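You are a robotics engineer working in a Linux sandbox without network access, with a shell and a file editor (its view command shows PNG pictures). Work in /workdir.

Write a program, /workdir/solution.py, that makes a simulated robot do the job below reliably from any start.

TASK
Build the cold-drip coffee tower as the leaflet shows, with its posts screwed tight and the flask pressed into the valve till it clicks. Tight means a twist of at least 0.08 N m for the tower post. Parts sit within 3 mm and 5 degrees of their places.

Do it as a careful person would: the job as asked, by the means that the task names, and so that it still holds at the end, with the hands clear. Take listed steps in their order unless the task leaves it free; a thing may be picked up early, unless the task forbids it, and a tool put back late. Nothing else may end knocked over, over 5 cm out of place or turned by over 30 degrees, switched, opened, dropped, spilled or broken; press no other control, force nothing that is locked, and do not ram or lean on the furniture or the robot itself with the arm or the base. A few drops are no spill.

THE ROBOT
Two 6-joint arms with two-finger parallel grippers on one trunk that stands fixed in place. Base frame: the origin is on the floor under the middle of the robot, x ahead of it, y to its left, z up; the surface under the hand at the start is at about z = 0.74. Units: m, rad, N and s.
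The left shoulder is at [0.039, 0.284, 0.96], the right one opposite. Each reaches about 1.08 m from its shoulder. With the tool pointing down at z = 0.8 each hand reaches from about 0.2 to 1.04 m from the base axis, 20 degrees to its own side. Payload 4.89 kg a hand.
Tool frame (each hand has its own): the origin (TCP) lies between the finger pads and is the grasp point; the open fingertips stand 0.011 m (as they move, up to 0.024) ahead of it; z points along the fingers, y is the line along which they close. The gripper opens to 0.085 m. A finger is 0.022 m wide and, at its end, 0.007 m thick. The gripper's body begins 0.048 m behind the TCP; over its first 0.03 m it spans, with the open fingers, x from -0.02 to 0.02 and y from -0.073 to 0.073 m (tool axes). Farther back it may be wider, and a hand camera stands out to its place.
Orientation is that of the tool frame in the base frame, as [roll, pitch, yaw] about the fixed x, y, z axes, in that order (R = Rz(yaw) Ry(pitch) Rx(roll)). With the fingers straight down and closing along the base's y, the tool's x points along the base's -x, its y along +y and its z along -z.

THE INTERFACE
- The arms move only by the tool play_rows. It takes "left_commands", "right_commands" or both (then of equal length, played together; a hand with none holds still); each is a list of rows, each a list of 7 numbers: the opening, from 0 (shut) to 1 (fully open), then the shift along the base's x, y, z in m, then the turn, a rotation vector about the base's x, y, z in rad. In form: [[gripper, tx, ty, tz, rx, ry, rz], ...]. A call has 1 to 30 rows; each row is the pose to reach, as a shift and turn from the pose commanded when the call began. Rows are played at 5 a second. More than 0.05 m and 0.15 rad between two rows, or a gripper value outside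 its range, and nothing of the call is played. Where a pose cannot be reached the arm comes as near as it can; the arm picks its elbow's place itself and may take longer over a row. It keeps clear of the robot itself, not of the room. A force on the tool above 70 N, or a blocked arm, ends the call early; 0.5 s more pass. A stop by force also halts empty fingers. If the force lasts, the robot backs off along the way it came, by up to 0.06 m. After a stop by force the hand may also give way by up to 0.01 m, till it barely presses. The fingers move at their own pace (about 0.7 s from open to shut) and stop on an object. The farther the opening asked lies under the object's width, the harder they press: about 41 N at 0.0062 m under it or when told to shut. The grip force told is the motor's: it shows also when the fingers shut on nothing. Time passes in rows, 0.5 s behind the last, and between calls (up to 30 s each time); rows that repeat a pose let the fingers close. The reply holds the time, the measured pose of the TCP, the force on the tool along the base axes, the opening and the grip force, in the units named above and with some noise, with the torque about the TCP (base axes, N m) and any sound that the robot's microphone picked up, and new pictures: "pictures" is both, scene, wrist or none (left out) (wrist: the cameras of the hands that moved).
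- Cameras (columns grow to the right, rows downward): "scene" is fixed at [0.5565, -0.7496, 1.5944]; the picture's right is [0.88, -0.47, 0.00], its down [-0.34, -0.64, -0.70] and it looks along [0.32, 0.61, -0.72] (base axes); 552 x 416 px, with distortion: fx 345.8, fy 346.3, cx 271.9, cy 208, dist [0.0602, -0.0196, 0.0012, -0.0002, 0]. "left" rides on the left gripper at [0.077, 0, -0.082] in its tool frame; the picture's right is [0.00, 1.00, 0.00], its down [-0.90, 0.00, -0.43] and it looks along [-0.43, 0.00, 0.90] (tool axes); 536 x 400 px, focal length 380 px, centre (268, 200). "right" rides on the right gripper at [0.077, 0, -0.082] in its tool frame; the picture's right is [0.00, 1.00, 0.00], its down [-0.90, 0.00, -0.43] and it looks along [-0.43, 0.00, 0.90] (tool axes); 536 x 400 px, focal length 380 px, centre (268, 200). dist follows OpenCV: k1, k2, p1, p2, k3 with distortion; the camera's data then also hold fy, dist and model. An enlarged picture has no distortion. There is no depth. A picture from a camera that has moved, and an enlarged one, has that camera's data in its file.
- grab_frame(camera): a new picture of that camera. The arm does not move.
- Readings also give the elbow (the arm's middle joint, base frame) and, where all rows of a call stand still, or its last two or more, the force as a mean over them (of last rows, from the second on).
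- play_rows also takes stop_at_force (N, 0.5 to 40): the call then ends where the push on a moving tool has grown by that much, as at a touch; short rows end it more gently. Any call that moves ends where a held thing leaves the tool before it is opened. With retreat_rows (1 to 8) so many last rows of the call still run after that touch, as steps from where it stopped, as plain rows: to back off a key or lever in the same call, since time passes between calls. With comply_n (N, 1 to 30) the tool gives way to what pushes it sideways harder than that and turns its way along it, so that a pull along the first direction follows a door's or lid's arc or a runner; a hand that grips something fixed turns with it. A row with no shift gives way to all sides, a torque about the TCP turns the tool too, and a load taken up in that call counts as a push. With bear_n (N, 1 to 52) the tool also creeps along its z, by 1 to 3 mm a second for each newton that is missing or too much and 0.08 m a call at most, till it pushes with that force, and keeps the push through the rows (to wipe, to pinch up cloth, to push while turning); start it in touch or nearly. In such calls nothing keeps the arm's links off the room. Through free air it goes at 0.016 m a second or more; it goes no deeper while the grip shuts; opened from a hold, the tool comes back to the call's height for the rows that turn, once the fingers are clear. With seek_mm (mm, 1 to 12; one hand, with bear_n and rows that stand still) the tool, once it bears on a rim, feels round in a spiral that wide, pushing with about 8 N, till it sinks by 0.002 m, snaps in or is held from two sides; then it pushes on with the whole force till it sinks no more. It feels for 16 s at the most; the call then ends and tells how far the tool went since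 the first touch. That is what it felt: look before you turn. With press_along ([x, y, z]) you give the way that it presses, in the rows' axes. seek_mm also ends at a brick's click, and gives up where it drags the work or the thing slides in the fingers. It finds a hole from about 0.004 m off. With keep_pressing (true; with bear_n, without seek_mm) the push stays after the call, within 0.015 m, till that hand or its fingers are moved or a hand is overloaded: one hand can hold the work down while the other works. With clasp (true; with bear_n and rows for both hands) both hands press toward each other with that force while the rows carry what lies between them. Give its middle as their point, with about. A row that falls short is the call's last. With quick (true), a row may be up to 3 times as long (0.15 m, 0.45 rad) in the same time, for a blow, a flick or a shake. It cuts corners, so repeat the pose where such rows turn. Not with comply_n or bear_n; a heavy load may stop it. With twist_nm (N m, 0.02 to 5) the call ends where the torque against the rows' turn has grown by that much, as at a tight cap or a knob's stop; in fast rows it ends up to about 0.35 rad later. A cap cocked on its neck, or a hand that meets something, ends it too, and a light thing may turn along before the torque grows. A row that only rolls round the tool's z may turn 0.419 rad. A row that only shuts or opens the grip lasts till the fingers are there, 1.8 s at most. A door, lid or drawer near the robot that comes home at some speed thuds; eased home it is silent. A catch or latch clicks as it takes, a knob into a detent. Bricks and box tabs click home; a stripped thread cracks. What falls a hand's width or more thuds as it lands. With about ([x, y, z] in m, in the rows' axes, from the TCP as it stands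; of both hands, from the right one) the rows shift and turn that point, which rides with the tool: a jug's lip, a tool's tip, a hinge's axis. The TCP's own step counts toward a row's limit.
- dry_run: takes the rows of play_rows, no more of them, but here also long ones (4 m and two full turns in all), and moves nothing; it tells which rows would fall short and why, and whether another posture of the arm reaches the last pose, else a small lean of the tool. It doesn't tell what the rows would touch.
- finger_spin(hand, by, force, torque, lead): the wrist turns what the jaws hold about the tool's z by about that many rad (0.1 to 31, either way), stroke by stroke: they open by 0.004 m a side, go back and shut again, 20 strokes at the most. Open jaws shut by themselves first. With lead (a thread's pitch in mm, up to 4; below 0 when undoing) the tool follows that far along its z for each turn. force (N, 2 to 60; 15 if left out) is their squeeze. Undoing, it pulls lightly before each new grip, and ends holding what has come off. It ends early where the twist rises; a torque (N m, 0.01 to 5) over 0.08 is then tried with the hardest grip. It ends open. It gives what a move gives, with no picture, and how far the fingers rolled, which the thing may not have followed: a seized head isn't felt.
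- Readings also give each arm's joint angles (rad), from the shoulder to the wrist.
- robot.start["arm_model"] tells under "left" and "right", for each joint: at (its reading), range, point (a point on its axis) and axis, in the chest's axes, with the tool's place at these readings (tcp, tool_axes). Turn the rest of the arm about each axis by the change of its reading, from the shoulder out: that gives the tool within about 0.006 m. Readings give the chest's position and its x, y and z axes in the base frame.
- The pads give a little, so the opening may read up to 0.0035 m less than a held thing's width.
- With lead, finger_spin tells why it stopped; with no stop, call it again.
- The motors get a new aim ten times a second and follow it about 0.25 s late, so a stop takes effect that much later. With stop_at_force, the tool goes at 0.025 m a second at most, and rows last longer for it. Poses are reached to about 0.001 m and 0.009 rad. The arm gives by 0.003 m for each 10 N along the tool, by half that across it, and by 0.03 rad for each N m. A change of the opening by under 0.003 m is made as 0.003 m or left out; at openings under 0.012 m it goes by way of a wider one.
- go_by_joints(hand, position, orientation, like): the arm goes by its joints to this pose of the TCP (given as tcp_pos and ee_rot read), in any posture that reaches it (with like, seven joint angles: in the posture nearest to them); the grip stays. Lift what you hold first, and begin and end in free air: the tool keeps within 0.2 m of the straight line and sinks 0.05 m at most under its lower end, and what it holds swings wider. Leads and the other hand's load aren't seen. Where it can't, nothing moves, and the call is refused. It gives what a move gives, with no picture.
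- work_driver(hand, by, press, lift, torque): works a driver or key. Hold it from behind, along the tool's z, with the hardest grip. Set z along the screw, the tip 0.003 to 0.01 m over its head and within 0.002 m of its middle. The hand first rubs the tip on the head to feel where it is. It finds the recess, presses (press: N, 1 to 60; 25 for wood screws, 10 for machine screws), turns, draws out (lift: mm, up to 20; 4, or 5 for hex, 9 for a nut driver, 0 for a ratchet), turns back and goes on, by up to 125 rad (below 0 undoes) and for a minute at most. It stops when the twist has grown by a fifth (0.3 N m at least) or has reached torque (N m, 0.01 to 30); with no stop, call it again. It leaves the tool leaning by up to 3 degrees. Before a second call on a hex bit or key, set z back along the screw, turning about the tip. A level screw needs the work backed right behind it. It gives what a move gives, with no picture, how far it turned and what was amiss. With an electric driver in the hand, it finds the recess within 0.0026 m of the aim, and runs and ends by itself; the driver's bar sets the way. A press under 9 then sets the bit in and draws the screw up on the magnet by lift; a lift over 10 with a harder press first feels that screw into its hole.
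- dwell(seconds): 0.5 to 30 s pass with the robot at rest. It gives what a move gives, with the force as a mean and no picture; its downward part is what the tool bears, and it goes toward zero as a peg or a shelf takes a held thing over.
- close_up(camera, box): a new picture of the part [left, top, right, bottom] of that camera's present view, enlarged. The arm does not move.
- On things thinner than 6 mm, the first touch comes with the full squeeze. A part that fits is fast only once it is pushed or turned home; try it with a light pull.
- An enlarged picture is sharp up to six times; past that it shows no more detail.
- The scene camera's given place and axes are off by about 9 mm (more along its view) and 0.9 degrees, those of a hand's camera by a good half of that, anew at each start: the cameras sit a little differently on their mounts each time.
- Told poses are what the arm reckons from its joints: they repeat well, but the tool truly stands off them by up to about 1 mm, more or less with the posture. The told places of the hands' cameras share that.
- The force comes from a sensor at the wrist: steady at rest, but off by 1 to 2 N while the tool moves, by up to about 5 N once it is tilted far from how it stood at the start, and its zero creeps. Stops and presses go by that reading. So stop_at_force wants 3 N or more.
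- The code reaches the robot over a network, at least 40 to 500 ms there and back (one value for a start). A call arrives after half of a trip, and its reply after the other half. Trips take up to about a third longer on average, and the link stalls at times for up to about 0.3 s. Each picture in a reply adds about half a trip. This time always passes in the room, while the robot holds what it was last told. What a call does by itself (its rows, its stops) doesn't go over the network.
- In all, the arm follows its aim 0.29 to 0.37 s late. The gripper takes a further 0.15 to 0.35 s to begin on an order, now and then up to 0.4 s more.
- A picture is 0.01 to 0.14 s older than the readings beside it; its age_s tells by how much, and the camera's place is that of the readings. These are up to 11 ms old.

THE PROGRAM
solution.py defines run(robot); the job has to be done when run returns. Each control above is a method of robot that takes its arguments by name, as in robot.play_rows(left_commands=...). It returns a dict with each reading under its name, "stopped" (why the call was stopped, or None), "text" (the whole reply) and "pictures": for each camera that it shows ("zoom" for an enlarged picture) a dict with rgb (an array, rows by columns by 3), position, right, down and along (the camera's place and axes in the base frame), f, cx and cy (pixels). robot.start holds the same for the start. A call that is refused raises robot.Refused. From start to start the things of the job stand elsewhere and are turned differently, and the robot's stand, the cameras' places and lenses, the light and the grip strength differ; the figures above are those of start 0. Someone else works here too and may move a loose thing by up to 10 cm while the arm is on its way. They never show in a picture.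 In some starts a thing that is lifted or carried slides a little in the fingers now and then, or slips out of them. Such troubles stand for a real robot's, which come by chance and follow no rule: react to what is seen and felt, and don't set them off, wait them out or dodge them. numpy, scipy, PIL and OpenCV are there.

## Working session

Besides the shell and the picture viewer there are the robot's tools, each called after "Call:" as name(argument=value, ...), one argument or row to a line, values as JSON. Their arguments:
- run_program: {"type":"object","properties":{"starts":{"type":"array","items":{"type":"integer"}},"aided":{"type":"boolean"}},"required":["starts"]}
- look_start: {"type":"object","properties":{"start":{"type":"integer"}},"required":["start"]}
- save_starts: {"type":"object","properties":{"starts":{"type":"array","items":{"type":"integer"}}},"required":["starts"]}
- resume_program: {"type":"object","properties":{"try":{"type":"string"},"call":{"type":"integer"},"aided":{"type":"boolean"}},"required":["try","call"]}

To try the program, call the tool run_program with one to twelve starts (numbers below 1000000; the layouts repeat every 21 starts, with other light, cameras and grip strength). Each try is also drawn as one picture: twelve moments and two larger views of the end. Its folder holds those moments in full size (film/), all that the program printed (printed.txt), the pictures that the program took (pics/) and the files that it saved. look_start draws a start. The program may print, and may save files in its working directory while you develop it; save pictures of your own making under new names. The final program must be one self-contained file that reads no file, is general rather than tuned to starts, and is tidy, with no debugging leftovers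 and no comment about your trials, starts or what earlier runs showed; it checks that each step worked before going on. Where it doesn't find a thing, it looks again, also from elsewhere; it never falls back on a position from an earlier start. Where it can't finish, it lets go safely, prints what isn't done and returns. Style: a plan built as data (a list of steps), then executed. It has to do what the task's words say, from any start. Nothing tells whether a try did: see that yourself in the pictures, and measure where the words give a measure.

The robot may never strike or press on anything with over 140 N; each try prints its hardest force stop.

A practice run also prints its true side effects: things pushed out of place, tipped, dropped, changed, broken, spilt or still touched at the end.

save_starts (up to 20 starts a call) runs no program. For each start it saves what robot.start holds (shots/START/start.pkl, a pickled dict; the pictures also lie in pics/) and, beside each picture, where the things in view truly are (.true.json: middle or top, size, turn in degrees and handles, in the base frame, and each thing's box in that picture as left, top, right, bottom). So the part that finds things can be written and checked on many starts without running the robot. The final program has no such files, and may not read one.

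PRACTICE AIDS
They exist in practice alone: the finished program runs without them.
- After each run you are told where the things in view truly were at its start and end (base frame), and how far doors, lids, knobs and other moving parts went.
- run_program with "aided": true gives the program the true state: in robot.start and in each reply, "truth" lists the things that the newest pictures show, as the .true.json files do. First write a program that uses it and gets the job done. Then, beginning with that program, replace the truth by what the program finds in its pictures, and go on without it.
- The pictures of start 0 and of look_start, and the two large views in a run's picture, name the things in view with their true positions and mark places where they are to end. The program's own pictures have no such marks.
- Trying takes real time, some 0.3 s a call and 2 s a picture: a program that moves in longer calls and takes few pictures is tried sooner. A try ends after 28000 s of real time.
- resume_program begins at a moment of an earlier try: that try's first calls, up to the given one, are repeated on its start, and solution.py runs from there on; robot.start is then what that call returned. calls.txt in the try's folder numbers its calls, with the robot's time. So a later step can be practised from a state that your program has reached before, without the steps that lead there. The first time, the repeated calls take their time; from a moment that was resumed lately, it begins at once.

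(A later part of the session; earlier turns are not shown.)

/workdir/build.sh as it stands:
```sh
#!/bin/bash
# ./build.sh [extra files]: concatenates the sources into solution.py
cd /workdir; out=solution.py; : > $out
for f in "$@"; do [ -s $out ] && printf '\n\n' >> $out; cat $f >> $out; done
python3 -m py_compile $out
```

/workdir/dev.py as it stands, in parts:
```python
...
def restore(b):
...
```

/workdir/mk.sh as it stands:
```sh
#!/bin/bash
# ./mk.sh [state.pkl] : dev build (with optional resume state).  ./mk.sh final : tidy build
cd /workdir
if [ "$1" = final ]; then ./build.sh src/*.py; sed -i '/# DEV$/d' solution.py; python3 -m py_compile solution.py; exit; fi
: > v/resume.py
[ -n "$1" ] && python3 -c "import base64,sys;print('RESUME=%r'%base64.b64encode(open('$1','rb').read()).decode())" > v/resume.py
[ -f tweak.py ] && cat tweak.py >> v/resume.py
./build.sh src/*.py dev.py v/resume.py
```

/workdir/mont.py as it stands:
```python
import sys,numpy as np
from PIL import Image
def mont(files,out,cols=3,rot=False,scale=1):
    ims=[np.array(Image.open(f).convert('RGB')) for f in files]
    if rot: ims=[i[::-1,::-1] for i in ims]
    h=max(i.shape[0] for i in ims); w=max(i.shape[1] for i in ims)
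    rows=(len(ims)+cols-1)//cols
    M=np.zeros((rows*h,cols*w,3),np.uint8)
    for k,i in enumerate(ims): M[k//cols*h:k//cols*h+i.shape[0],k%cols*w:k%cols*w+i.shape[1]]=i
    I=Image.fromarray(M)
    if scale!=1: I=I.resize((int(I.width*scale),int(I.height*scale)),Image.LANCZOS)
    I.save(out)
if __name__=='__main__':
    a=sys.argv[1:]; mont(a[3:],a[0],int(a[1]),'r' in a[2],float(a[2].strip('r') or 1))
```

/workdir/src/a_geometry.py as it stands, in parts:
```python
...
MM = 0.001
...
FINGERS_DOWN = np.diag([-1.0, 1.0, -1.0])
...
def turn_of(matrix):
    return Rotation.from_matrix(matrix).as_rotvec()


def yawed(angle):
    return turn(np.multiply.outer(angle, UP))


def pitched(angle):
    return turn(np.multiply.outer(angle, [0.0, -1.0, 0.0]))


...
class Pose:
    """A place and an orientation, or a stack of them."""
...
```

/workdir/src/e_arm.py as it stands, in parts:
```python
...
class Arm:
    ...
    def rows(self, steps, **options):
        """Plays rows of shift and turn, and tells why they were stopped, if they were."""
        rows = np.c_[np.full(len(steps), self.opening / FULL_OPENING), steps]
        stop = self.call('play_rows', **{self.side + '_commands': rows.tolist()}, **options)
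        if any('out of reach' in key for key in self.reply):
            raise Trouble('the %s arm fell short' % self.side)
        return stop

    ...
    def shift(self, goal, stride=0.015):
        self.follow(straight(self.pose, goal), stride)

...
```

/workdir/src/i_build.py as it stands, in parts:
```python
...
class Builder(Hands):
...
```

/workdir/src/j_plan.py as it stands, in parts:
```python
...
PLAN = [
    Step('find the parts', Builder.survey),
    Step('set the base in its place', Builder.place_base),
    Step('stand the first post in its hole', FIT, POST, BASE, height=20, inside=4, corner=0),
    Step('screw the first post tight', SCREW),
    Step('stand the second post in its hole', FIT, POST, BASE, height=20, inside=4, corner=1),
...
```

```bash
cd /workdir; sed -n '31,36p;121,126p' v/top.txt; cut -c1-170 runs/020_start0/log.txt
```

```text
18:34:19
%Cpu(s): 97.6 us,  2.4 sy,  0.0 ni,  0.0 id,  0.0 wa,  0.0 hi,  0.0 si,  0.0 st 
 4003 agent     20   0  688304 296684  57960 R  92.0   7.3   0:13.51 python3.13
 3987 agent     20   0  696128 304436  57916 R  48.4   7.5   0:10.96 python3.13
 3995 agent     20   0  657232 265712  57976 R  43.6   6.5   0:10.23 python3.13
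  441 root      20   0   49848  37188   5704 S   4.8   0.9   0:50.37 python3.13
18:39:23
%Cpu(s):  2.4 us,  2.4 sy,  0.0 ni, 90.5 id,  0.0 wa,  0.0 hi,  0.0 si,  4.8 st 
 2235 root      20   0       0      0      0 I   4.9   0.0   0:20.76 kdamond.0
    1 root      10 -10   69292  16368  10128 S   0.0   0.4   0:37.94 process_a+
    2 root      20   0       0      0      0 S   0.0   0.0   0:00.00 kthreadd
    3 root      20   0       0      0      0 S   0.0   0.0   0:00.00 pool_work+
0/0 == step 0 find the parts t 0.00
50/20 mounts [0.9 -5.2 3.0] [-0.5 2.3 9.9] [('flask', [0.57, -0.353]), ('block', [0.74, -0.27])]
50/20 == step 1 set the base in its place t 130.00
50/20 site [0.675 0.035 0.740] from [0.758 0.097 0.740]
50/20 take carafe right tilt 0.00 under
54/21 locate carafe [0.1 0.4 0.0] tilt 0.00 support 0.36
60/21   width 48.10 force [-0.3 -0.2 0.2]
61/22     true-est *caraf [ 0.5 -0.2  0. ] t0
61/22   hold [0.2 -0.0 0.0] [0.0 -0.0 -0.0] support 0.42 190
61/22   hold [0.4 -0.1 0.3] [0.0 -0.1 -0.0] support 0.49 191
65/23     true-est *caraf [0.6 0.3 0.3] t0
65/23   hold [0.4 0.0 0.3] [0.0 -0.2 -0.0] support 0.56 191
73/23 set down carafe [0.715 -0.140 0.740] True 0.10
79/24 locate base [-0.2 -0.1 0.0] tilt 0.00 support 0.97
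81/24 recess at [0.3 -0.2 -0.8] left tilt 0.00
86/25 base now [6.7 2.8 -0.0]
86/25 == step 2 stand the first post in its hole t 258.60
86/25 take post left tilt 12.00 over
88/26 locate post [-2.1 -2.6 -0.1] tilt 0.60 support 0.97
94/26   width 12.80 force [0.8 -0.4 0.7]
95/27     true-est *post [ 0.9  0.2 -0.4] t0
95/27   hold [1.1 -0.2 0.0] [-0.0 0.0 -0.0] support 0.92 53
95/27   hold [2.1 0.9 -0.1] [-0.2 -0.2 -0.0] support 0.98 57
99/28     true-est *post [ 2.2  1.5 -0.2] t1
99/28   hold [-3.2 1.0 -0.9] [-0.2 0.7 -0.0] support 0.59 70
99/28   hold [3.5 0.9 -0.8] [-0.2 -0.8 -0.1] support 0.58 66
99/28   SLID
99/28   tower [0.1 -0.4] 0.32 support 1.00 152
113/28   felt True [0.3 -0.2 -0.8] [0.5 -0.5 1.3]
114/28    then [-0.2 0.3 -0.8] [0.9 0.6 3.4] twist [-17.5 31.0 2.0]
118/29 confirm post [-0.7 1.5 -0.0] support 0.61 59
118/29 == step 3 screw the first post tight t 329.50
121/30     true-est post [-1.1  1.8 -0.5] t0
121/30   tower [-0.2 1.7] 0.65 support 0.90 248
127/30 screwed the twist at the wrist rose to the torque asked for 18.06 8
130/30 == step 4 stand the second post in its hole t 424.60
130/30 take post left tilt 12.00 over
132/31 locate post [-1.4 -1.4 -0.0] tilt 0.47 support 0.95
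138/31   width 12.80 force [0.4 0.0 0.9]
139/32     true-est *post [ 0.7  0.9 -0.5] t0
139/32   hold [1.9 -0.2 -0.0] [-0.0 -0.0 -0.0] support 0.95 55
139/32   hold [2.1 0.7 -2.2] [-0.2 -0.0 -0.0] support 0.98 58
144/33     true-est *post [-0.2 -2.7  0.1] t1
144/33   hold [-3.3 0.6 -2.4] [-0.2 0.7 -0.0] support 0.88 52
144/33   SLID
144/33   tower [0.3 1.2] -1.01 support 1.00 110
158/33   felt True [0.5 -0.3 -0.3] [2.9 -0.8 1.3]
159/33    then [-0.2 -0.8 -0.3] [2.7 0.3 1.2] twist [-2.9 78.3 0.7]
163/34     true-est base [ 0.1 -3.3  0. ] t0 post [ 1.4 -2.3  0. ] t0
163/34 confirm post [-0.4 -3.1 -0.0] support 0.73 56
163/34 == step 5 screw the second post tight t 480.60
166/35     true-est base [ 0.1 -3.3  0. ] t0 post [-0.6 -2.6 -0.5] t0 post [ 1.4 -2.3  0. ] t0
166/35   tower [0.4 -3.1] -0.75 support 0.83 296
172/35 screwed the twist at the wrist rose to the torque asked for 18.24 8
175/35 == step 6 stand the third post in its hole t 577.80
175/35 take post left tilt 12.00 over
179/36 locate post [-2.3 1.7 -0.1] tilt 0.51 support 0.97
185/36   width 12.80 force [-0.6 0.4 0.2]
186/37     true-est *post [ 0.6 -0.5 -0.4] t0
186/37   hold [1.8 -0.1 -0.0] [0.0 0.0 0.0] support 0.96 57
186/37   hold [1.2 -0.4 -3.9] [0.1 0.1 0.0] support 0.97 61
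190/38     true-est *post [ 1.  -2.4 -0.1] t1
190/38   hold [-3.2 -0.6 -3.6] [0.1 0.7 0.0] support 0.89 71
190/38   SLID
190/38   tower [-0.3 -0.5] -0.68 support 0.82 196
204/38   felt True [-1.1 1.1 0.2] [-0.3 -0.6 1.6]
205/38    then [-1.1 1.1 0.2] [-0.2 -0.7 3.6] twist [28.0 -15.5 6.0]
209/39 confirm post [0.7 -1.0 -0.0] support 0.78 59
209/39 == step 7 screw the third post tight t 634.90
212/40   tower [0.3 -0.0] -0.28 support 0.78 268
218/40 screwed None 17.45 7
221/40 TROUBLE the post did not come tight
221/40 == step 7 screw the third post tight t 720.80
223/41     true-est post [ 0.2 -0.1 -3.5] t0
223/41   tower [0.0 -0.4] -0.23 support 0.72 268
229/41 screwed the twist at the wrist rose to the torque asked for 1.06 3
232/41 == step 8 put the carafe in the recess t 754.60
232/41 take carafe right tilt 0.00 under
236/42 locate carafe [-0.4 0.4 0.0] tilt 0.00 support 0.36
242/42   width 48.10 force [0.0 -0.6 0.2]
243/43     true-est *caraf [ 0.5 -0.2 -0. ] t0
243/43   hold [0.4 -0.0 0.0] [0.0 -0.0 0.0] support 0.46 189
243/43   hold [0.7 -0.2 0.2] [0.1 -0.2 0.0] support 0.49 189
247/44     true-est *caraf [-0.2  0.5 -0.4] t0
247/44   hold [0.1 -0.1 0.2] [0.0 -0.1 0.0] support 0.34 190
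247/44   tower [0.4 0.1] 0.10 support 0.75 269
256/45     true-est *caraf [0.5 0.3 0.5] t0
256/45   hold [0.0 -0.0 -0.0] [0.1 -0.0 0.0] support 0.27 190
256/45   hold [8.6 -0.4 -2.0] [0.1 -4.8 -0.0] support 0.27 183
256/45   tower [0.0 -0.2] -0.02 support 0.70 295
270/45   felt True [0.5 -0.1 0.0] [-0.1 0.6 1.6]
271/45    then [0.5 -0.1 0.1] [0.3 0.1 1.6] twist [-5.0 8.3 1.0]
275/46 confirm carafe [0.2 -0.0 0.0] support 0.21 72
275/46 TROUBLE the carafe did not stay in its place
275/46 == step 8 put the carafe in the recess t 832.60
305/56 TROUBLE the carafe is nowhere in view
```

```bash
cd /workdir; free -m; sed -n '/step 2/,$p' runs/020_start1/log.txt | cut -c1-150 | head -60; echo; sed -n '/step 2/,$p' runs/020_start2/log.txt | cut -c1-150; sed -n '/^99 /,/^131 /p' runs/020_start0/trace.txt | cut -c1-200
```

```text
               total        used        free      shared  buff/cache   available
Mem:            3984         296        3769          13          84        3688
Swap:              0           0           0
111/28 == step 2 stand the first post in its hole t 331.60
111/28 take post left tilt 25.00 over
114/29 locate post [-0.1 0.4 -0.0] tilt 0.11 support 1.00
120/29   width 13.00 force [0.4 -0.7 0.2]
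121/30     true-est *post [ 0.1 -0.9 -0.5] t0
121/30   hold [0.1 -0.2 -0.0] [0.0 -0.0 0.0] support 0.76 34
121/30   hold [4.1 -0.5 0.9] [0.0 -0.8 0.0] support 0.91 32
125/31     true-est *post [ -0.3  -0.1 -12.2] t0
125/31   hold [9.5 0.1 1.8] [0.0 -2.0 0.0] support 0.38 40
125/31   hold [10.3 0.3 -7.5] [0.1 -2.2 0.0] support 0.42 38
125/31   SLID
125/31   tower [-0.4 0.2] 2.03 support 0.84 67
138/31   felt True [0.2 -0.5 7.1] [0.0 0.3 1.7]
139/31    then [0.2 -0.5 7.1] [-0.1 0.2 3.9] twist [-8.6 -10.5 1.1]
141/31   felt True [-0.9 -0.3 7.1] [-0.5 0.3 1.6]
142/31    then [-1.0 -0.2 7.1] [-0.3 0.2 3.9] twist [-6.5 -13.2 1.2]
144/31   felt True [-0.8 0.1 7.1] [-0.1 0.1 2.2]
145/31    then [-0.8 0.3 7.1] [-0.2 0.5 4.4] twist [-15.5 -12.2 0.1]
147/31   felt True [-2.1 0.6 7.5] [-0.1 0.7 1.5]
148/31    then [-2.2 0.6 7.5] [-0.4 1.2 4.0] twist [-48.0 -16.9 -0.7]
150/31   felt True [-2.1 1.3 7.1] [0.1 0.6 1.4]
151/31    then [-2.1 1.4 7.1] [-0.2 0.6 3.8] twist [-23.6 -9.4 0.1]
153/31   felt True [-1.6 2.1 7.1] [0.2 0.4 1.6]
154/31    then [-1.7 2.3 7.1] [0.2 0.4 3.9] twist [-14.1 5.8 -2.2]
157/32     true-est *post [ 0.9 -2.7 -3.1] t1
157/32   hold [4.9 -1.0 -0.4] [-0.0 -1.0 -0.0] support 0.80 35
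157/32   SLID
157/32   tower [-0.0 0.6] 0.59 support 0.98 58
171/32   felt True [0.5 -0.4 5.8] [0.0 -0.2 1.8]
172/32    then [0.5 -0.3 5.8] [-0.3 -0.2 4.0] twist [5.5 -16.1 4.3]
174/32   felt True [-0.7 -0.9 5.8] [0.0 0.5 0.9]
175/32    then [-0.6 -0.6 5.8] [-0.7 0.0 3.8] twist [-8.1 -29.2 4.5]
177/32   felt True [-1.3 -0.1 5.8] [-0.6 0.0 1.3]
178/32    then [-1.4 -0.0 5.8] [-0.7 0.3 4.2] twist [-7.4 -25.1 3.4]
180/32   felt True [-2.2 0.1 5.8] [0.0 -0.4 1.6]
181/32    then [-2.3 0.2 5.8] [0.5 0.0 3.7] twist [-1.4 17.0 -2.4]
183/32   felt True [-1.0 -0.1 5.8] [-0.5 0.2 1.6]
184/32    then [-1.2 -0.6 5.8] [0.1 0.5 4.0] twist [-18.9 1.0 -1.2]
186/32   felt True [-0.6 0.7 5.7] [0.4 0.1 1.0]
187/32    then [-0.6 0.7 5.7] [0.2 -0.2 3.8] twist [6.3 0.9 -0.1]
190/33     true-est *post [ 0.4 -2.5 -1.6] t1
190/33   hold [4.5 -0.3 0.7] [0.0 -1.0 -0.0] support 0.77 35
190/33   tower [0.0 -0.9] -0.25 support 1.00 55
204/33   felt True [-1.9 -1.3 5.4] [-0.4 -0.3 1.6]
205/33    then [-2.0 -1.3 5.8] [-0.6 -0.7 3.7] twist [14.6 -20.7 5.5]
207/33   felt True [-1.9 -1.1 5.5] [0.0 -0.3 1.6]
208/33    then [-2.0 -1.1 5.5] [0.0 -0.5 3.8] twist [19.8 -2.0 0.0]
210/33   felt True [-2.6 -2.2 5.7] [-0.5 0.3 1.6]
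211/33    then [-2.6 -2.2 5.7] [-0.6 0.0 4.3] twist [6.3 -20.6 3.5]
213/33   felt True [-2.7 -2.3 5.9] [-0.1 0.2 1.2]
214/33    then [-2.3 -2.0 5.9] [-0.4 0.3 3.5] twist [-12.6 -17.9 3.3]
216/33   felt True [-3.9 -2.0 5.7] [-0.4 0.2 1.6]
217/33    then [-3.5 -1.7 5.7] [-0.3 -0.3 3.8] twist [11.2 -11.1 2.2]
219/33   felt True [-4.0 -2.1 5.7] [-0.2 -0.1 1.0]
220/33    then [-4.1 -2.0 5.7] [-0.1 0.1 3.4] twist [-9.1 -6.8 1.1]
222/33 TROUBLE the post does not go into its place
224/33 == step 2 stand the first post in its hole t 523.30
224/33 take post right tilt 12.00 over
227/34     true-est *post [-1.7 -0.4 -3.2] t25
227/34 locate post [0.0 0.0 0.0] tilt 26.48 support 0.00

85/25 == step 2 stand the first post in its hole t 262.90
85/25 take post left tilt 25.00 over
89/26     true-est base [-0.1 -2.1  0. ] t0
89/26 locate post [0.2 0.2 0.0] tilt 0.08 support 1.00
95/26   width 12.70 force [-0.2 -0.1 0.1]
96/27     true-est base [-0.1 -2.1  0. ] t0 *post [-0.3 -1.3 -0.5] t0
96/27   hold [0.4 -0.2 0.0] [-0.0 0.0 -0.0] support 0.81 36
96/27   hold [-1.9 0.2 -0.5] [-0.1 0.5 -0.0] support 0.78 37
101/28     true-est base [-0.1 -2.1  0. ] t0 *post [-0.9 -0.5 -0.1] t1
101/28   hold [-0.2 0.6 0.0] [-0.1 0.0 -0.1] support 0.81 42
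101/28   SLID
101/28   tower [0.1 -0.9] 0.73 support 0.97 63
115/28   felt True [-0.3 -0.7 0.1] [-1.0 -3.0 2.7]
116/28    then [-0.3 -0.7 0.1] [-1.2 -3.2 2.2] twist [87.6 -35.7 4.2]
120/29 confirm post [-0.4 -0.8 -0.0] support 0.88 32
120/29 == step 3 screw the first post tight t 355.30
123/30   tower [0.0 1.3] -0.33 support 0.91 232
129/30 screwed the twist at the wrist rose to the torque asked for 17.99 9
132/30 == step 4 stand the second post in its hole t 465.00
132/30 take post left tilt 25.00 over
136/31     true-est base [-1.3 -2.5  0. ] t0 post [-1.8 -2.7  0. ] t0
136/31 locate post [0.1 0.4 0.0] tilt 0.12 support 1.00
142/31   width 12.70 force [-0.5 -0.3 0.2]
143/32     true-est base [-1.3 -2.5  0. ] t0 post [-1.8 -2.7  0. ] t0 *post [-0.2 -0.  -0.5] t0
143/32   hold [0.0 0.2 -0.0] [0.0 -0.0 0.0] support 0.76 33
143/32   hold [2.2 -0.3 0.4] [0.1 -0.5 0.0] support 0.76 34
148/33     true-est base [-1.3 -2.5  0. ] t0 post [-1.8 -2.7  0. ] t0 *post [ 0.2 -0.4  0.5] t0
148/33   hold [-0.2 -0.6 0.1] [0.1 0.0 0.1] support 0.77 43
148/33   SLID
148/33   tower [0.1 -2.5] -0.86 support 0.88 193
162/33   felt True [-0.2 -0.1 -0.4] [0.4 0.2 -0.1]
163/33    then [-0.2 -0.1 -0.4] [0.2 0.2 1.3] twist [-1.7 2.5 -0.1]
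167/34 confirm post [0.4 -0.5 -0.0] support 0.69 35
167/34 == step 5 screw the second post tight t 531.50
167/34 TROUBLE the post is out of reach
167/34 == step 5 screw the second post tight t 531.50
167/34 TROUBLE the post is out of reach
99 t304 l play_r 1 [0. 0. 0.] p [ 648.2  102.8 1105.9] F [ 0.4  0.2 -1.3] T [-0.02  0.09  0.02] w12.8 {"left joints allow a turn about the tool's z of": [1.047, -5.061]}
      settle [  0.3  -0.2 -54.9] [-3.2 11.2  0. ]
100 t306 l play_r 5 [  0.3  -0.2 -54.9] p [ 648.8  102.6 1051.2] F [-0.1 -0.5 -0.3] T [0.04 0.03 0.01] w12.8 {"left joints allow a turn about the tool's z of": [1.047, -5.061]}
      settle [-0.3 -0.  -0.2] [-7.4  2.8  0.2]
101 t307 l play_r 2 [-0.3 -0.  -0.2] p [ 648.5  101.9 1050.8] F [ 0.   0.1 -0.5] T [-0.04  0.03  0.01] w12.8 {"left joints allow a turn about the tool's z of": [1.047, -5.061]}
      settle [-0.   0.7  0.2] [ 0.3 -2.2 -0.4]
102 t308 l play_r 2 [-0.   0.7  0.2] p [ 648.   103.3 1051.6] F [ 0.5  0.2 -0.7] T [-0.05  0.09  0.02] w12.8 {"left joints allow a turn about the tool's z of": [1.047, -5.061]}
      settle [ 1.  -0.7 -0.6] [0. 0. 0.]
103 t309 l play_r 2 [ 1.  -0.7 -0.6] p [ 649.2  103.  1051. ] F [ 0.7  0.2 -0.5] T [-0.05  0.13  0.01] w12.8 {"left joints allow a turn about the tool's z of": [1.047, -5.061]}
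      settle [-0.2 -0.4 -0. ] [0. 0. 0.]
104 t310 l play_r 2 [-0.2 -0.4 -0. ] p [ 648.6  102.2 1050.5] F [ 0.7 -0.4 -0.4] T [0.03 0.12 0.03] w12.8 {"left joints allow a turn about the tool's z of": [1.047, -5.061]}
      settle [0.4 0.4 0.5] [0. 0. 0.]
105 t311 l play_r 2 [0.4 0.4 0.5] p [ 650.3  102.6 1050.8] F [ 0.5 -0.4 -0.4] T [0.03 0.1  0.02] w12.8 {"left joints allow a turn about the tool's z of": [1.047, -5.061]}
      settle [ -1.8  -0.  -15.8] [ 0.3 -2.2  0. ]
106 t312 l play_r 3 [ -1.8  -0.  -15.8] p [ 647.7  102.8 1035.4] F [ 0.6 -0.7 -0.1] T [0.07 0.11 0.03] w12.8 {"left joints allow a turn about the tool's z of": [1.047, -5.061]}
      settle [ 0.8 -0.2 -0.4] [ 0.3 -2.2  0. ]
107 t314 l play_r 2 [ 0.8 -0.2 -0.4] p [ 648.8  102.7 1034.6] F [0.7 0.2 0. ] T [-0.04  0.12  0.03] w12.8 {"left joints allow a turn about the tool's z of": [1.047, -5.061]}
      settle [-0.3 -0.1  0.4] [ 0.3 -2.2  0. ]
108 t315 l play_r 2 [-0.3 -0.1  0.4] p [ 648.8  102.6 1035.2] F [ 0.2 -0.5 -0.1] T [0.05 0.07 0.02] w12.8 {"left joints allow a turn about the tool's z of": [1.047, -5.061]}
      settle [-2.2  1.  -0.2] [0. 0. 0.]
109 t316 l play_r 2 [-2.2  1.  -0.2] p [ 646.4  102.8 1034.7] F [ 0.4 -1.1 -0.9] T [0.15 0.06 0.04] w12.8 {"left joints allow a turn about the tool's z of": [1.047, -5.061]}
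      settle [0.2 0.8 0.3] [0. 0. 0.]
110 t317 l play_r 2 [0.2 0.8 0.3] p [ 646.   104.1 1035.5] F [ 0.7 -0.3 -0.8] T [0.03 0.11 0.02] w12.8 {"left joints allow a turn about the tool's z of": [1.047, -5.061]}
      settle [ 0.6 -0.5 -0.5] [0. 0. 0.]
111 t318 l play_r 2 [ 0.6 -0.5 -0.5] p [ 647.   103.6 1034.7] F [ 0.7 -0.2 -0.4] T [0.   0.12 0.02] w12.8 {"left joints allow a turn about the tool's z of": [1.047, -5.061]}
112 t319 l play_r 3 [0. 0. 0.] p [ 647.   103.6 1034.7] F [ 0.6 -0.4 -0.5] T [0.03 0.1  0.01] w12.8 {"left joints allow a turn about the tool's z of": [1.047, -5.061]}
113 t321 l play_r 6 [  0.    0.  -11.7] p [ 647.3  103.  1026.2] F [ 1.1 -0.9  0.8] T [0.12 0.15 0.02] w12.8 {'stopped': "stopped in row 6 (left hand): the force on the tool changed by as much as was 
114 t323 l play_r 3 [-0. -0. -1.] p [ 647.1  103.2 1026.2] F [1.5 0.2 2.9] T [0.02 0.16 0.03] w12.8 {"left joints allow a turn about the tool's z of": [1.047, -5.061]}
115 t325 l play_r 2 [0. 0. 0.] p [ 647.1  103.2 1026.2] F [0.7 0.  0.5] T [0.   0.13 0.03] w22.1 {"left joints allow a turn about the tool's z of": [1.047, -5.061]}
116 t327 l play_r 5 [-0.   0.1 20. ] p [ 647.1  103.2 1044.7] F [ 0.4 -0.7 -0.2] T [0.09 0.06 0.01] w22.1 {"left joints allow a turn about the tool's z of": [1.047, -5.061]}
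117 t329 l play_r 6 [-0.1  0.4 61.5] p [ 647.   104.3 1106.5] F [ 0.6 -0.3  0.1] T [0.04 0.1  0.03] w22.1 {"left joints allow a turn about the tool's z of": [1.047, -5.061]}
118 t330 l play_r 1 [0. 0. 0.] p [ 647.   104.3 1106.3] F [ 0.4 -0.5  0.4] T [0.06 0.09 0.03] w22.1 {"left joints allow a turn about the tool's z of": [1.047, -5.061]}
119 t334 l play_r 20 [ 2.5 -0.1 -9.6] p [ 648.9  103.6 1096.9] F [0.2 0.3 0. ] T [-0.04  0.06  0.  ] w31.9 {"left joints allow a turn about the tool's z of": [3.142, -2.793]}
120 t336 l play_r 5 [ 1.2  0.6 -2.5] p [ 650.1  104.2 1094.8] F [0.5 0.5 0.9] T [-0.08  0.09  0.01] w31.9 {"left joints allow a turn about the tool's z of": [3.665, -2.269]}
121 t337 l play_r 1 [0. 0. 0.] p [ 650.2  104.3 1094.7] F [0.6 0.5 0.7] T [-0.08  0.09  0.01] w31.9 {"left joints allow a turn about the tool's z of": [3.665, -2.269]}
122 t338 l play_r 2 [-1.1  1.2 -0.3] p [ 649.3  106.2 1093.7] F [ 0.5 -0.3  0. ] T [0.07 0.1  0.02] w31.9 {"left joints allow a turn about the tool's z of": [3.665, -2.269]}
123 t342 l play_r 14 [ -0.2  -0.7 -69.3] p [ 649.2  105.2 1024.9] F [0.7 0.3 0. ] T [-0.06  0.11  0.01] w31.9 {"left joints allow a turn about the tool's z of": [3.665, -2.269]}
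      settle [-0.1  0.3 -0.5] [-5.9 -0.4  0.3]
124 t343 l play_r 2 [-0.1  0.3 -0.5] p [ 648.9  105.7 1024.1] F [ 0.7  0.8 -0.1] T [-0.1   0.13  0.02] w31.9 {"left joints allow a turn about the tool's z of": [3.665, -2.269]}
      settle [ 0.2 -0.2  0.3] [ 3.3  1.4 -0.7]
125 t344 l play_r 2 [ 0.2 -0.2  0.3] p [ 649.6  105.1 1024.7] F [0.7 0.3 0.1] T [-0.06  0.12  0.01] w31.9 {"left joints allow a turn about the tool's z of": [3.665, -2.269]}
      settle [-0.5  0.4 -0.3] [ 3.3  1.4 -0.7]
126 t345 l play_r 2 [-0.5  0.4 -0.3] p [ 648.7  105.3 1023.9] F [ 1.1 -0.3  0. ] T [0.05 0.16 0.01] w31.9 {"left joints allow a turn about the tool's z of": [3.665, -2.269]}
127 t420 l finger 1 [0. 0. 0.] p [ 649.6  104.8 1021. ] F [0.3 0.2 0. ] T [-0.02  0.07  0.02] w19.9 {'stopped': 'the twist at the wrist rose to the torque asked for', 'fingers rolled': 18.064, 'stroke
128 t421 l play_r 2 [0. 0. 0.] p [ 649.6  104.8 1021. ] F [0.2 0.1 0. ] T [-0.01  0.05  0.02] w26.0 {"left joints allow a turn about the tool's z of": [1.571, -4.363]}
129 t423 l play_r 5 [ 0.  0. 20.] p [ 649.4  104.7 1040.7] F [ 0.4  0.1 -0.5] T [-0.01  0.09  0.01] w26.0 {"left joints allow a turn about the tool's z of": [1.571, -4.363]}
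130 t425 l play_r 5 [ 0.2  0.1 50.3] p [ 649.3  105.2 1091.1] F [0.9 0.4 0.1] T [-0.07  0.15  0.  ] w26.0 {"left joints allow a turn about the tool's z of": [1.571, -4.363]}
131 t431 l play_r 11 [211.1 214.1  -0.7] p [ 860.9  319.3 1090.7] F [ 0.4 -0.2  0.3] T [0.02 0.06 0.01] w28.8 {"left joints allow a turn about the tool's z of": [0.698, -5.411]}
```

```bash
cd /workdir
rm -f v/a.png; python3 mont.py v/a.png 3 1 runs/020_start0/fit045*.jpg runs/020_start0/fit046*.jpg runs/020_start1/fit030_*.jpg runs/020_start1/fit031_*.jpg; ls runs/020_start0/fit04[56]*.jpg runs/020_start1/fit03[01]_*.jpg
python3 - <<'EOF'
import pickle,numpy as np
for s in range(0,20,2):
    p=pickle.load(open('/workdir/shots/%d/start.pkl'%s,'rb'))['pictures']['scene']; print(s,np.round(p['position'],2),np.round(p['along'],2),round(p['f']),p['rgb'].shape)
EOF
cat > tweak.py <<'EOF'
def run(robot):
    b=Builder(robot,PLAN); restore(b); arm=b.arms['left']
    arm.shift(Pose(np.array([0.66,0.1,1.08]),yawed(0.7)@pitched(0.2)@FINGERS_DOWN),0.04)
    for box in ([170,60,390,226],[200,90,320,180]):
        r=robot.close_up(camera='scene',box=box); p=r['pictures']['zoom']; print(list(r),{k:v for k,v in p.items() if k!='rgb'},p['rgb'].shape); pickle.dump(p,open('zoom%d.pkl'%box[0],'wb'))
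    cmd=arm.pose.p.copy(); R=arm.pose.R; out=[]
    for d in [(0,0,0)]*2+[(1,0,0)]*4+[(-1,0,0)]*4+[(0,.3,0)]*5+[(0,-.3,0)]*5+[(0,0,-3)]*5+[(0,0,3)]*3+[(0,0,-3)]*2+[(.5,0,-3),(0,.5,-3),(-.5,0,-3),(0,-.5,-3),(0,0,-3),(0,0,-1),(0,0,-1),(0,0,0)]:
        arm.rows([[*(np.array(d)*MM),0,0,0]]*2); cmd+=np.array(d)*MM
        print(d,((arm.pose.p-cmd)/MM).round(1),(turn_of(arm.pose.R@R.T)/MM).round(0),arm.reply['left_joint angles'])
EOF
./mk.sh
```

```text
runs/020_start0/fit045_034.jpg
runs/020_start0/fit045_035.jpg
runs/020_start0/fit045_036.jpg
runs/020_start0/fit046_037.jpg
runs/020_start1/fit030_011.jpg
runs/020_start1/fit030_012.jpg
runs/020_start1/fit031_013.jpg
runs/020_start1/fit031_014.jpg
runs/020_start1/fit031_015.jpg
0 [ 0.56 -0.75  1.59] [ 0.32  0.61 -0.72] 346 (416, 552, 3)
2 [ 0.4  -0.82  2.  ] [ 0.32  0.51 -0.8 ] 504 (416, 552, 3)
4 [ 0.6  -0.73  1.63] [ 0.31  0.58 -0.75] 342 (416, 552, 3)
6 [ 0.27 -0.19  2.26] [ 0.33  0.17 -0.93] 558 (416, 552, 3)
8 [ 0.02 -1.09  1.35] [ 0.59  0.73 -0.34] 558 (416, 552, 3)
10 [ 0.54 -0.83  1.48] [ 0.3   0.72 -0.63] 361 (416, 552, 3)
12 [ 0.49 -0.31  1.92] [ 0.3   0.15 -0.94] 463 (416, 552, 3)
14 [ 0.59 -1.07  1.74] [ 0.25  0.74 -0.62] 545 (416, 552, 3)
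16 [ 0.5  -0.13  1.95] [ 0.23  0.04 -0.97] 473 (416, 552, 3)
18 [ 0.45 -0.6   1.68] [ 0.35  0.49 -0.79] 332 (416, 552, 3)
```

View /workdir/v/a.png

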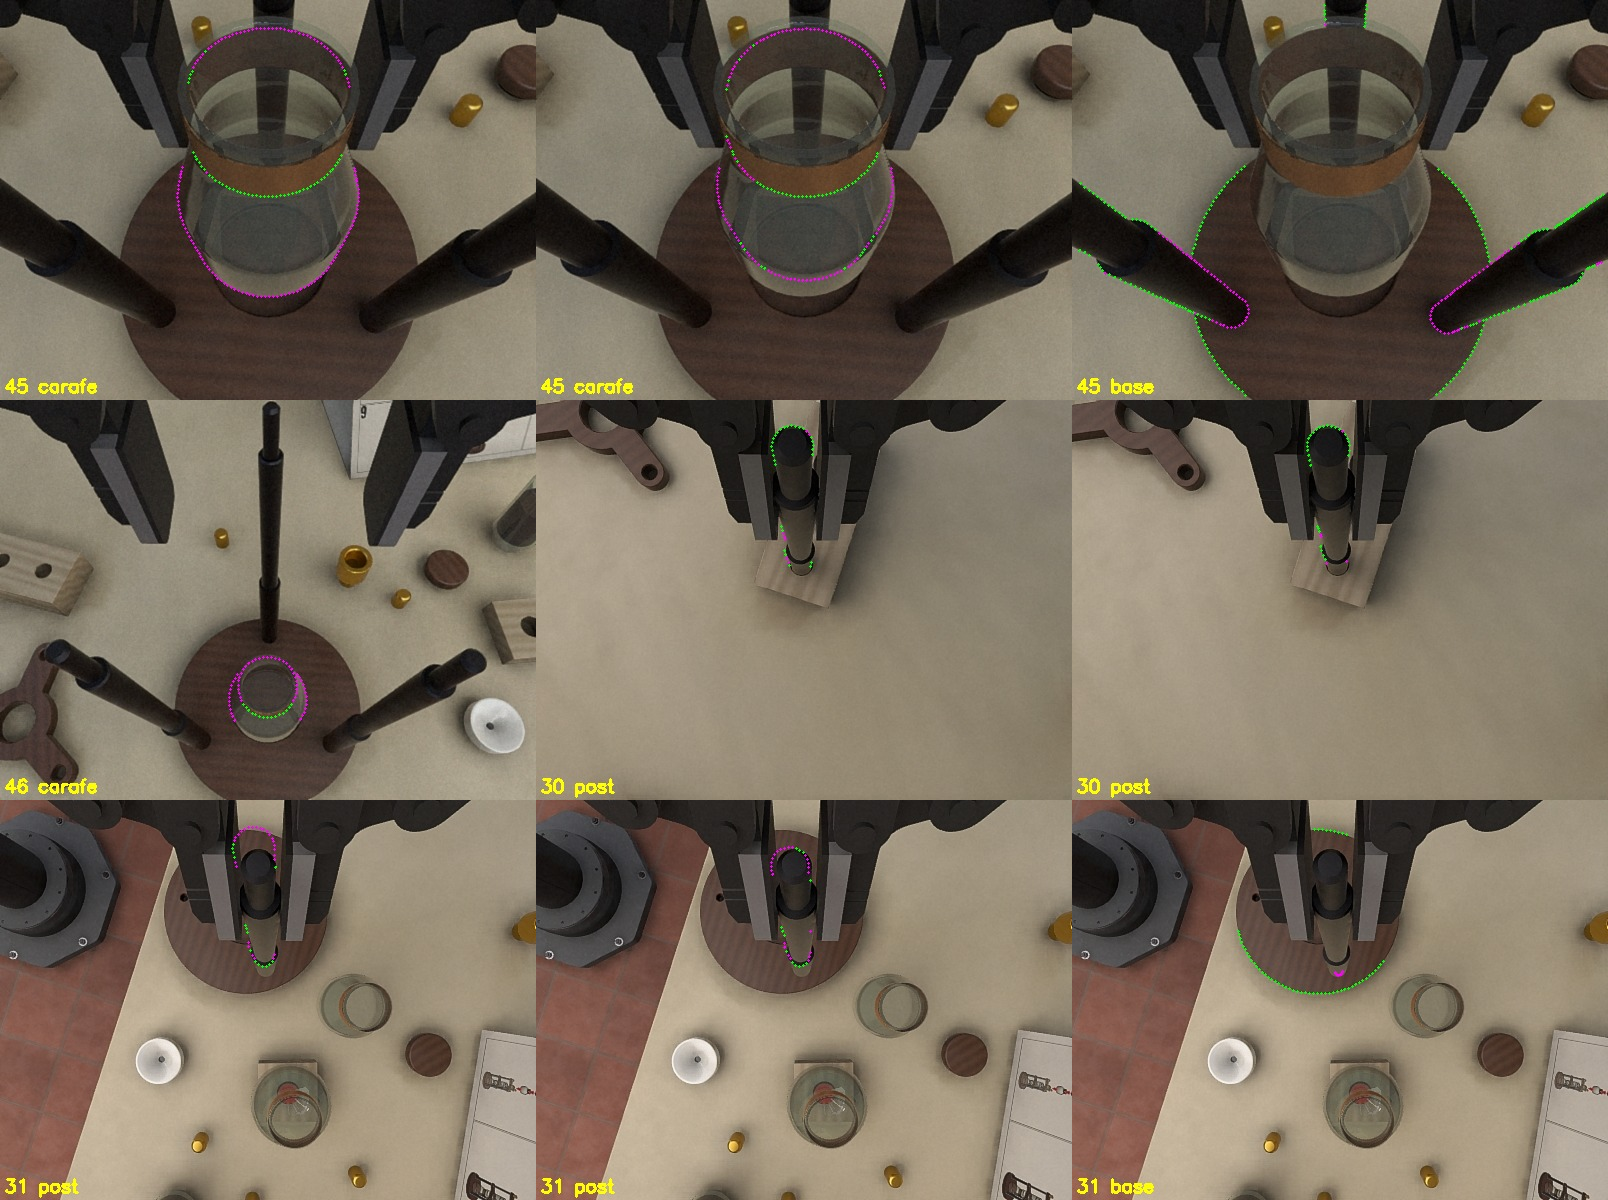

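Call:
run_program(
  starts=[1],
  aided=true,
)

```text
start 1: the program ran to its end; ended at 49 s after 41 calls; force stops 0; side effects: none; picture: runs/021_start1/film.png
truly, at the start (base frame, m): weighted tower base middle [0.798, 0.078, 0.752], turned 96.0 degrees; brass finial middle [0.744, -0.295, 0.751], turned -103.0 degrees; brass finial middle [0.937, -0.277, 0.751], turned 40.0 degrees; brass finial middle [0.826, -0.346, 0.751], turned -35.0 degrees; large cup holder middle [0.739, 0.299, 0.747], turned -90.0 degrees; small cup holder middle [0.809, 0.649, 0.747], turned -7.0 degrees; glass carafe middle [0.863, -0.083, 0.79], turned 84.0 degrees; china funnel middle [0.694, -0.144, 0.751], turned 137.0 degrees; grounds cup middle [0.742, -0.382, 0.789], turned 58.0 degrees; drip spreader middle [0.647, 0.082, 0.762], turned -7.0 degrees; drip valve middle [1.041, 0.069, 0.766], turned 29.0 degrees; flask lid middle [0.973, -0.11, 0.75], turned -127.0 degrees; tower post middle [0.891, 0.45, 0.894], turned -56.0 degrees; tower post middle [0.922, 0.405, 0.894], turned -56.0 degrees; tower post middle [0.953, 0.359, 0.894], turned -56.0 degrees; water flask middle [0.825, -0.203, 0.808], turned -71.0 degrees
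truly, at the end (base frame, m): weighted tower base middle [0.798, 0.078, 0.752], turned 96.0 degrees; brass finial middle [0.744, -0.295, 0.751], turned -103.0 degrees; brass finial middle [0.937, -0.277, 0.751], turned 40.0 degrees; brass finial middle [0.826, -0.346, 0.751], turned -35.0 degrees; large cup holder middle [0.739, 0.299, 0.747], turned -90.0 degrees; small cup holder middle [0.809, 0.649, 0.747], turned -7.0 degrees; glass carafe middle [0.863, -0.083, 0.79], turned 84.0 degrees; china funnel middle [0.694, -0.144, 0.751], turned 137.0 degrees; grounds cup middle [0.742, -0.382, 0.789], turned 58.0 degrees; drip spreader middle [0.647, 0.082, 0.762], turned -7.0 degrees; drip valve middle [1.041, 0.069, 0.766], turned 29.0 degrees; flask lid middle [0.973, -0.11, 0.75], turned -127.0 degrees; tower post middle [0.891, 0.45, 0.894], turned -56.0 degrees; tower post middle [0.922, 0.405, 0.894], turned -56.0 degrees; tower post middle [0.953, 0.359, 0.894], turned -56.0 degrees; water flask middle [0.825, -0.203, 0.808], turned -71.0 degrees
.1  0.9 -0.1] [-1. -1. -1.] [0.353, 0.386, 0.0, 1.307, 1.796, 1.744, 1.042]
(0, 0.3, 0) [ 0.1  0.5 -0.1] [-1. -1. -1.] [0.353, 0.386, 0.0, 1.307, 1.796, 1.744, 1.042]
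(0, 0.3, 0) [ 0.1  0.2 -0.1] [-1. -1. -1.] [0.353, 0.386, 0.0, 1.307, 1.796, 1.744, 1.042]
(0, 0.3, 0) [ 0.1  0.  -0.1] [-1. -1. -1.] [0.353, 0.386, 0.0, 1.307, 1.796, 1.744, 1.042]
(0, 0.3, 0) [0.5 0.6 0.1] [-1. -1. -1.] [0.351, 0.384, 0.0, 1.307, 1.796, 1.744, 1.04]
(0, -0.3, 0) [0.5 0.9 0.1] [-1. -1. -1.] [0.351, 0.384, 0.0, 1.307, 1.796, 1.744, 1.04]
(0, -0.3, 0) [0.1 0.4 0. ] [-1. -1. -1.] [0.353, 0.386, 0.0, 1.307, 1.796, 1.744, 1.04]
(0, -0.3, 0) [0.1 0.8 0.1] [-1. -1. -1.] [0.353, 0.386, 0.0, 1.307, 1.796, 1.744, 1.04]
(0, -0.3, 0) [0.1 1.1 0.1] [-1. -1. -1.] [0.353, 0.386, 0.0, 1.307, 1.796, 1.744, 1.04]
(0, -0.3, 0) [-0.1  0.3  0. ] [-1. -1. -1.] [0.354, 0.386, 0.0, 1.306, 1.796, 1.745, 1.042]
(0, 0, -3) [-0.3  0.5 -0.2] [-1. -1. -1.] [0.354, 0.386, 0.0, 1.312, 1.803, 1.744, 1.042]
(0, 0, -3) [-0.2  0.7 -0.1] [-1. -1. -1.] [0.354, 0.387, 0.0, 1.319, 1.81, 1.744, 1.042]
(0, 0, -3) [-0.4  0.4 -0.1] [-1. -1. -1.] [0.354, 0.389, 0.0, 1.325, 1.817, 1.744, 1.042]
(0, 0, -3) [-0.2  0.5 -0.2] [-1. -1. -1.] [0.354, 0.389, 0.0, 1.332, 1.826, 1.744, 1.042]
(0, 0, -3) [-0.1  0.3 -0.1] [-1. -1. -1.] [0.354, 0.391, 0.0, 1.337, 1.833, 1.744, 1.042]
(0, 0, 3) [-0.1  0.4  0.1] [-1. -1. -1.] [0.354, 0.389, 0.0, 1.332, 1.826, 1.744, 1.042]
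(0, 0, 3) [-0.2  0.3 -0. ] [-1. -1. -1.] [0.354, 0.387, 0.0, 1.325, 1.817, 1.744, 1.042]
(0, 0, 3) [-0.1  0.5 -0. ] [-1. -1. -1.] [0.354, 0.387, 0.0, 1.319, 1.81, 1.744, 1.042]
(0, 0, -3) [-0.3  0.7 -0. ] [-1. -1. -1.] [0.354, 0.389, 0.0, 1.325, 1.817, 1.744, 1.042]
(0, 0, -3) [-0.2  0.6 -0.1] [-1. -1. -1.] [0.354, 0.389, 0.0, 1.332, 1.826, 1.744, 1.042]
(0.5, 0, -3) [ 0.1  0.1 -0.2] [-1. -1. -1.] [0.354, 0.393, 0.0, 1.335, 1.833, 1.744, 1.042]
(0, 0.5, -3) [ 0.4  0.4 -0.1] [-1. -1. -1.] [0.353, 0.394, 0.0, 1.342, 1.84, 1.744, 1.042]
(-0.5, 0, -3) [ 0.   0.5 -0.1] [-1. -1. -1.] [0.353, 0.393, 0.0, 1.351, 1.847, 1.744, 1.042]
(0, -0.5, -3) [ 0.3  1.  -0.2] [-1. -1. -1.] [0.353, 0.394, 0.0, 1.356, 1.855, 1.744, 1.042]
(0, 0, -3) [ 0.2  1.1 -0.1] [-1. -1. -1.] [0.353, 0.396, 0.0, 1.361, 1.862, 1.744, 1.042]
(0, 0, -1) [-0.2  1.2 -0.3] [-1. -1. -1.] [0.353, 0.396, 0.0, 1.363, 1.864, 1.744, 1.042]
(0, 0, -1) [ 0.2  1.  -0. ] [-1. -1. -1.] [0.353, 0.396, 0.0, 1.367, 1.866, 1.744, 1.042]
(0, 0, 0) [0.2 1.  0.1] [-1. -1. -1.] [0.353, 0.396, 0.0, 1.367, 1.866, 1.744, 1.042]
```

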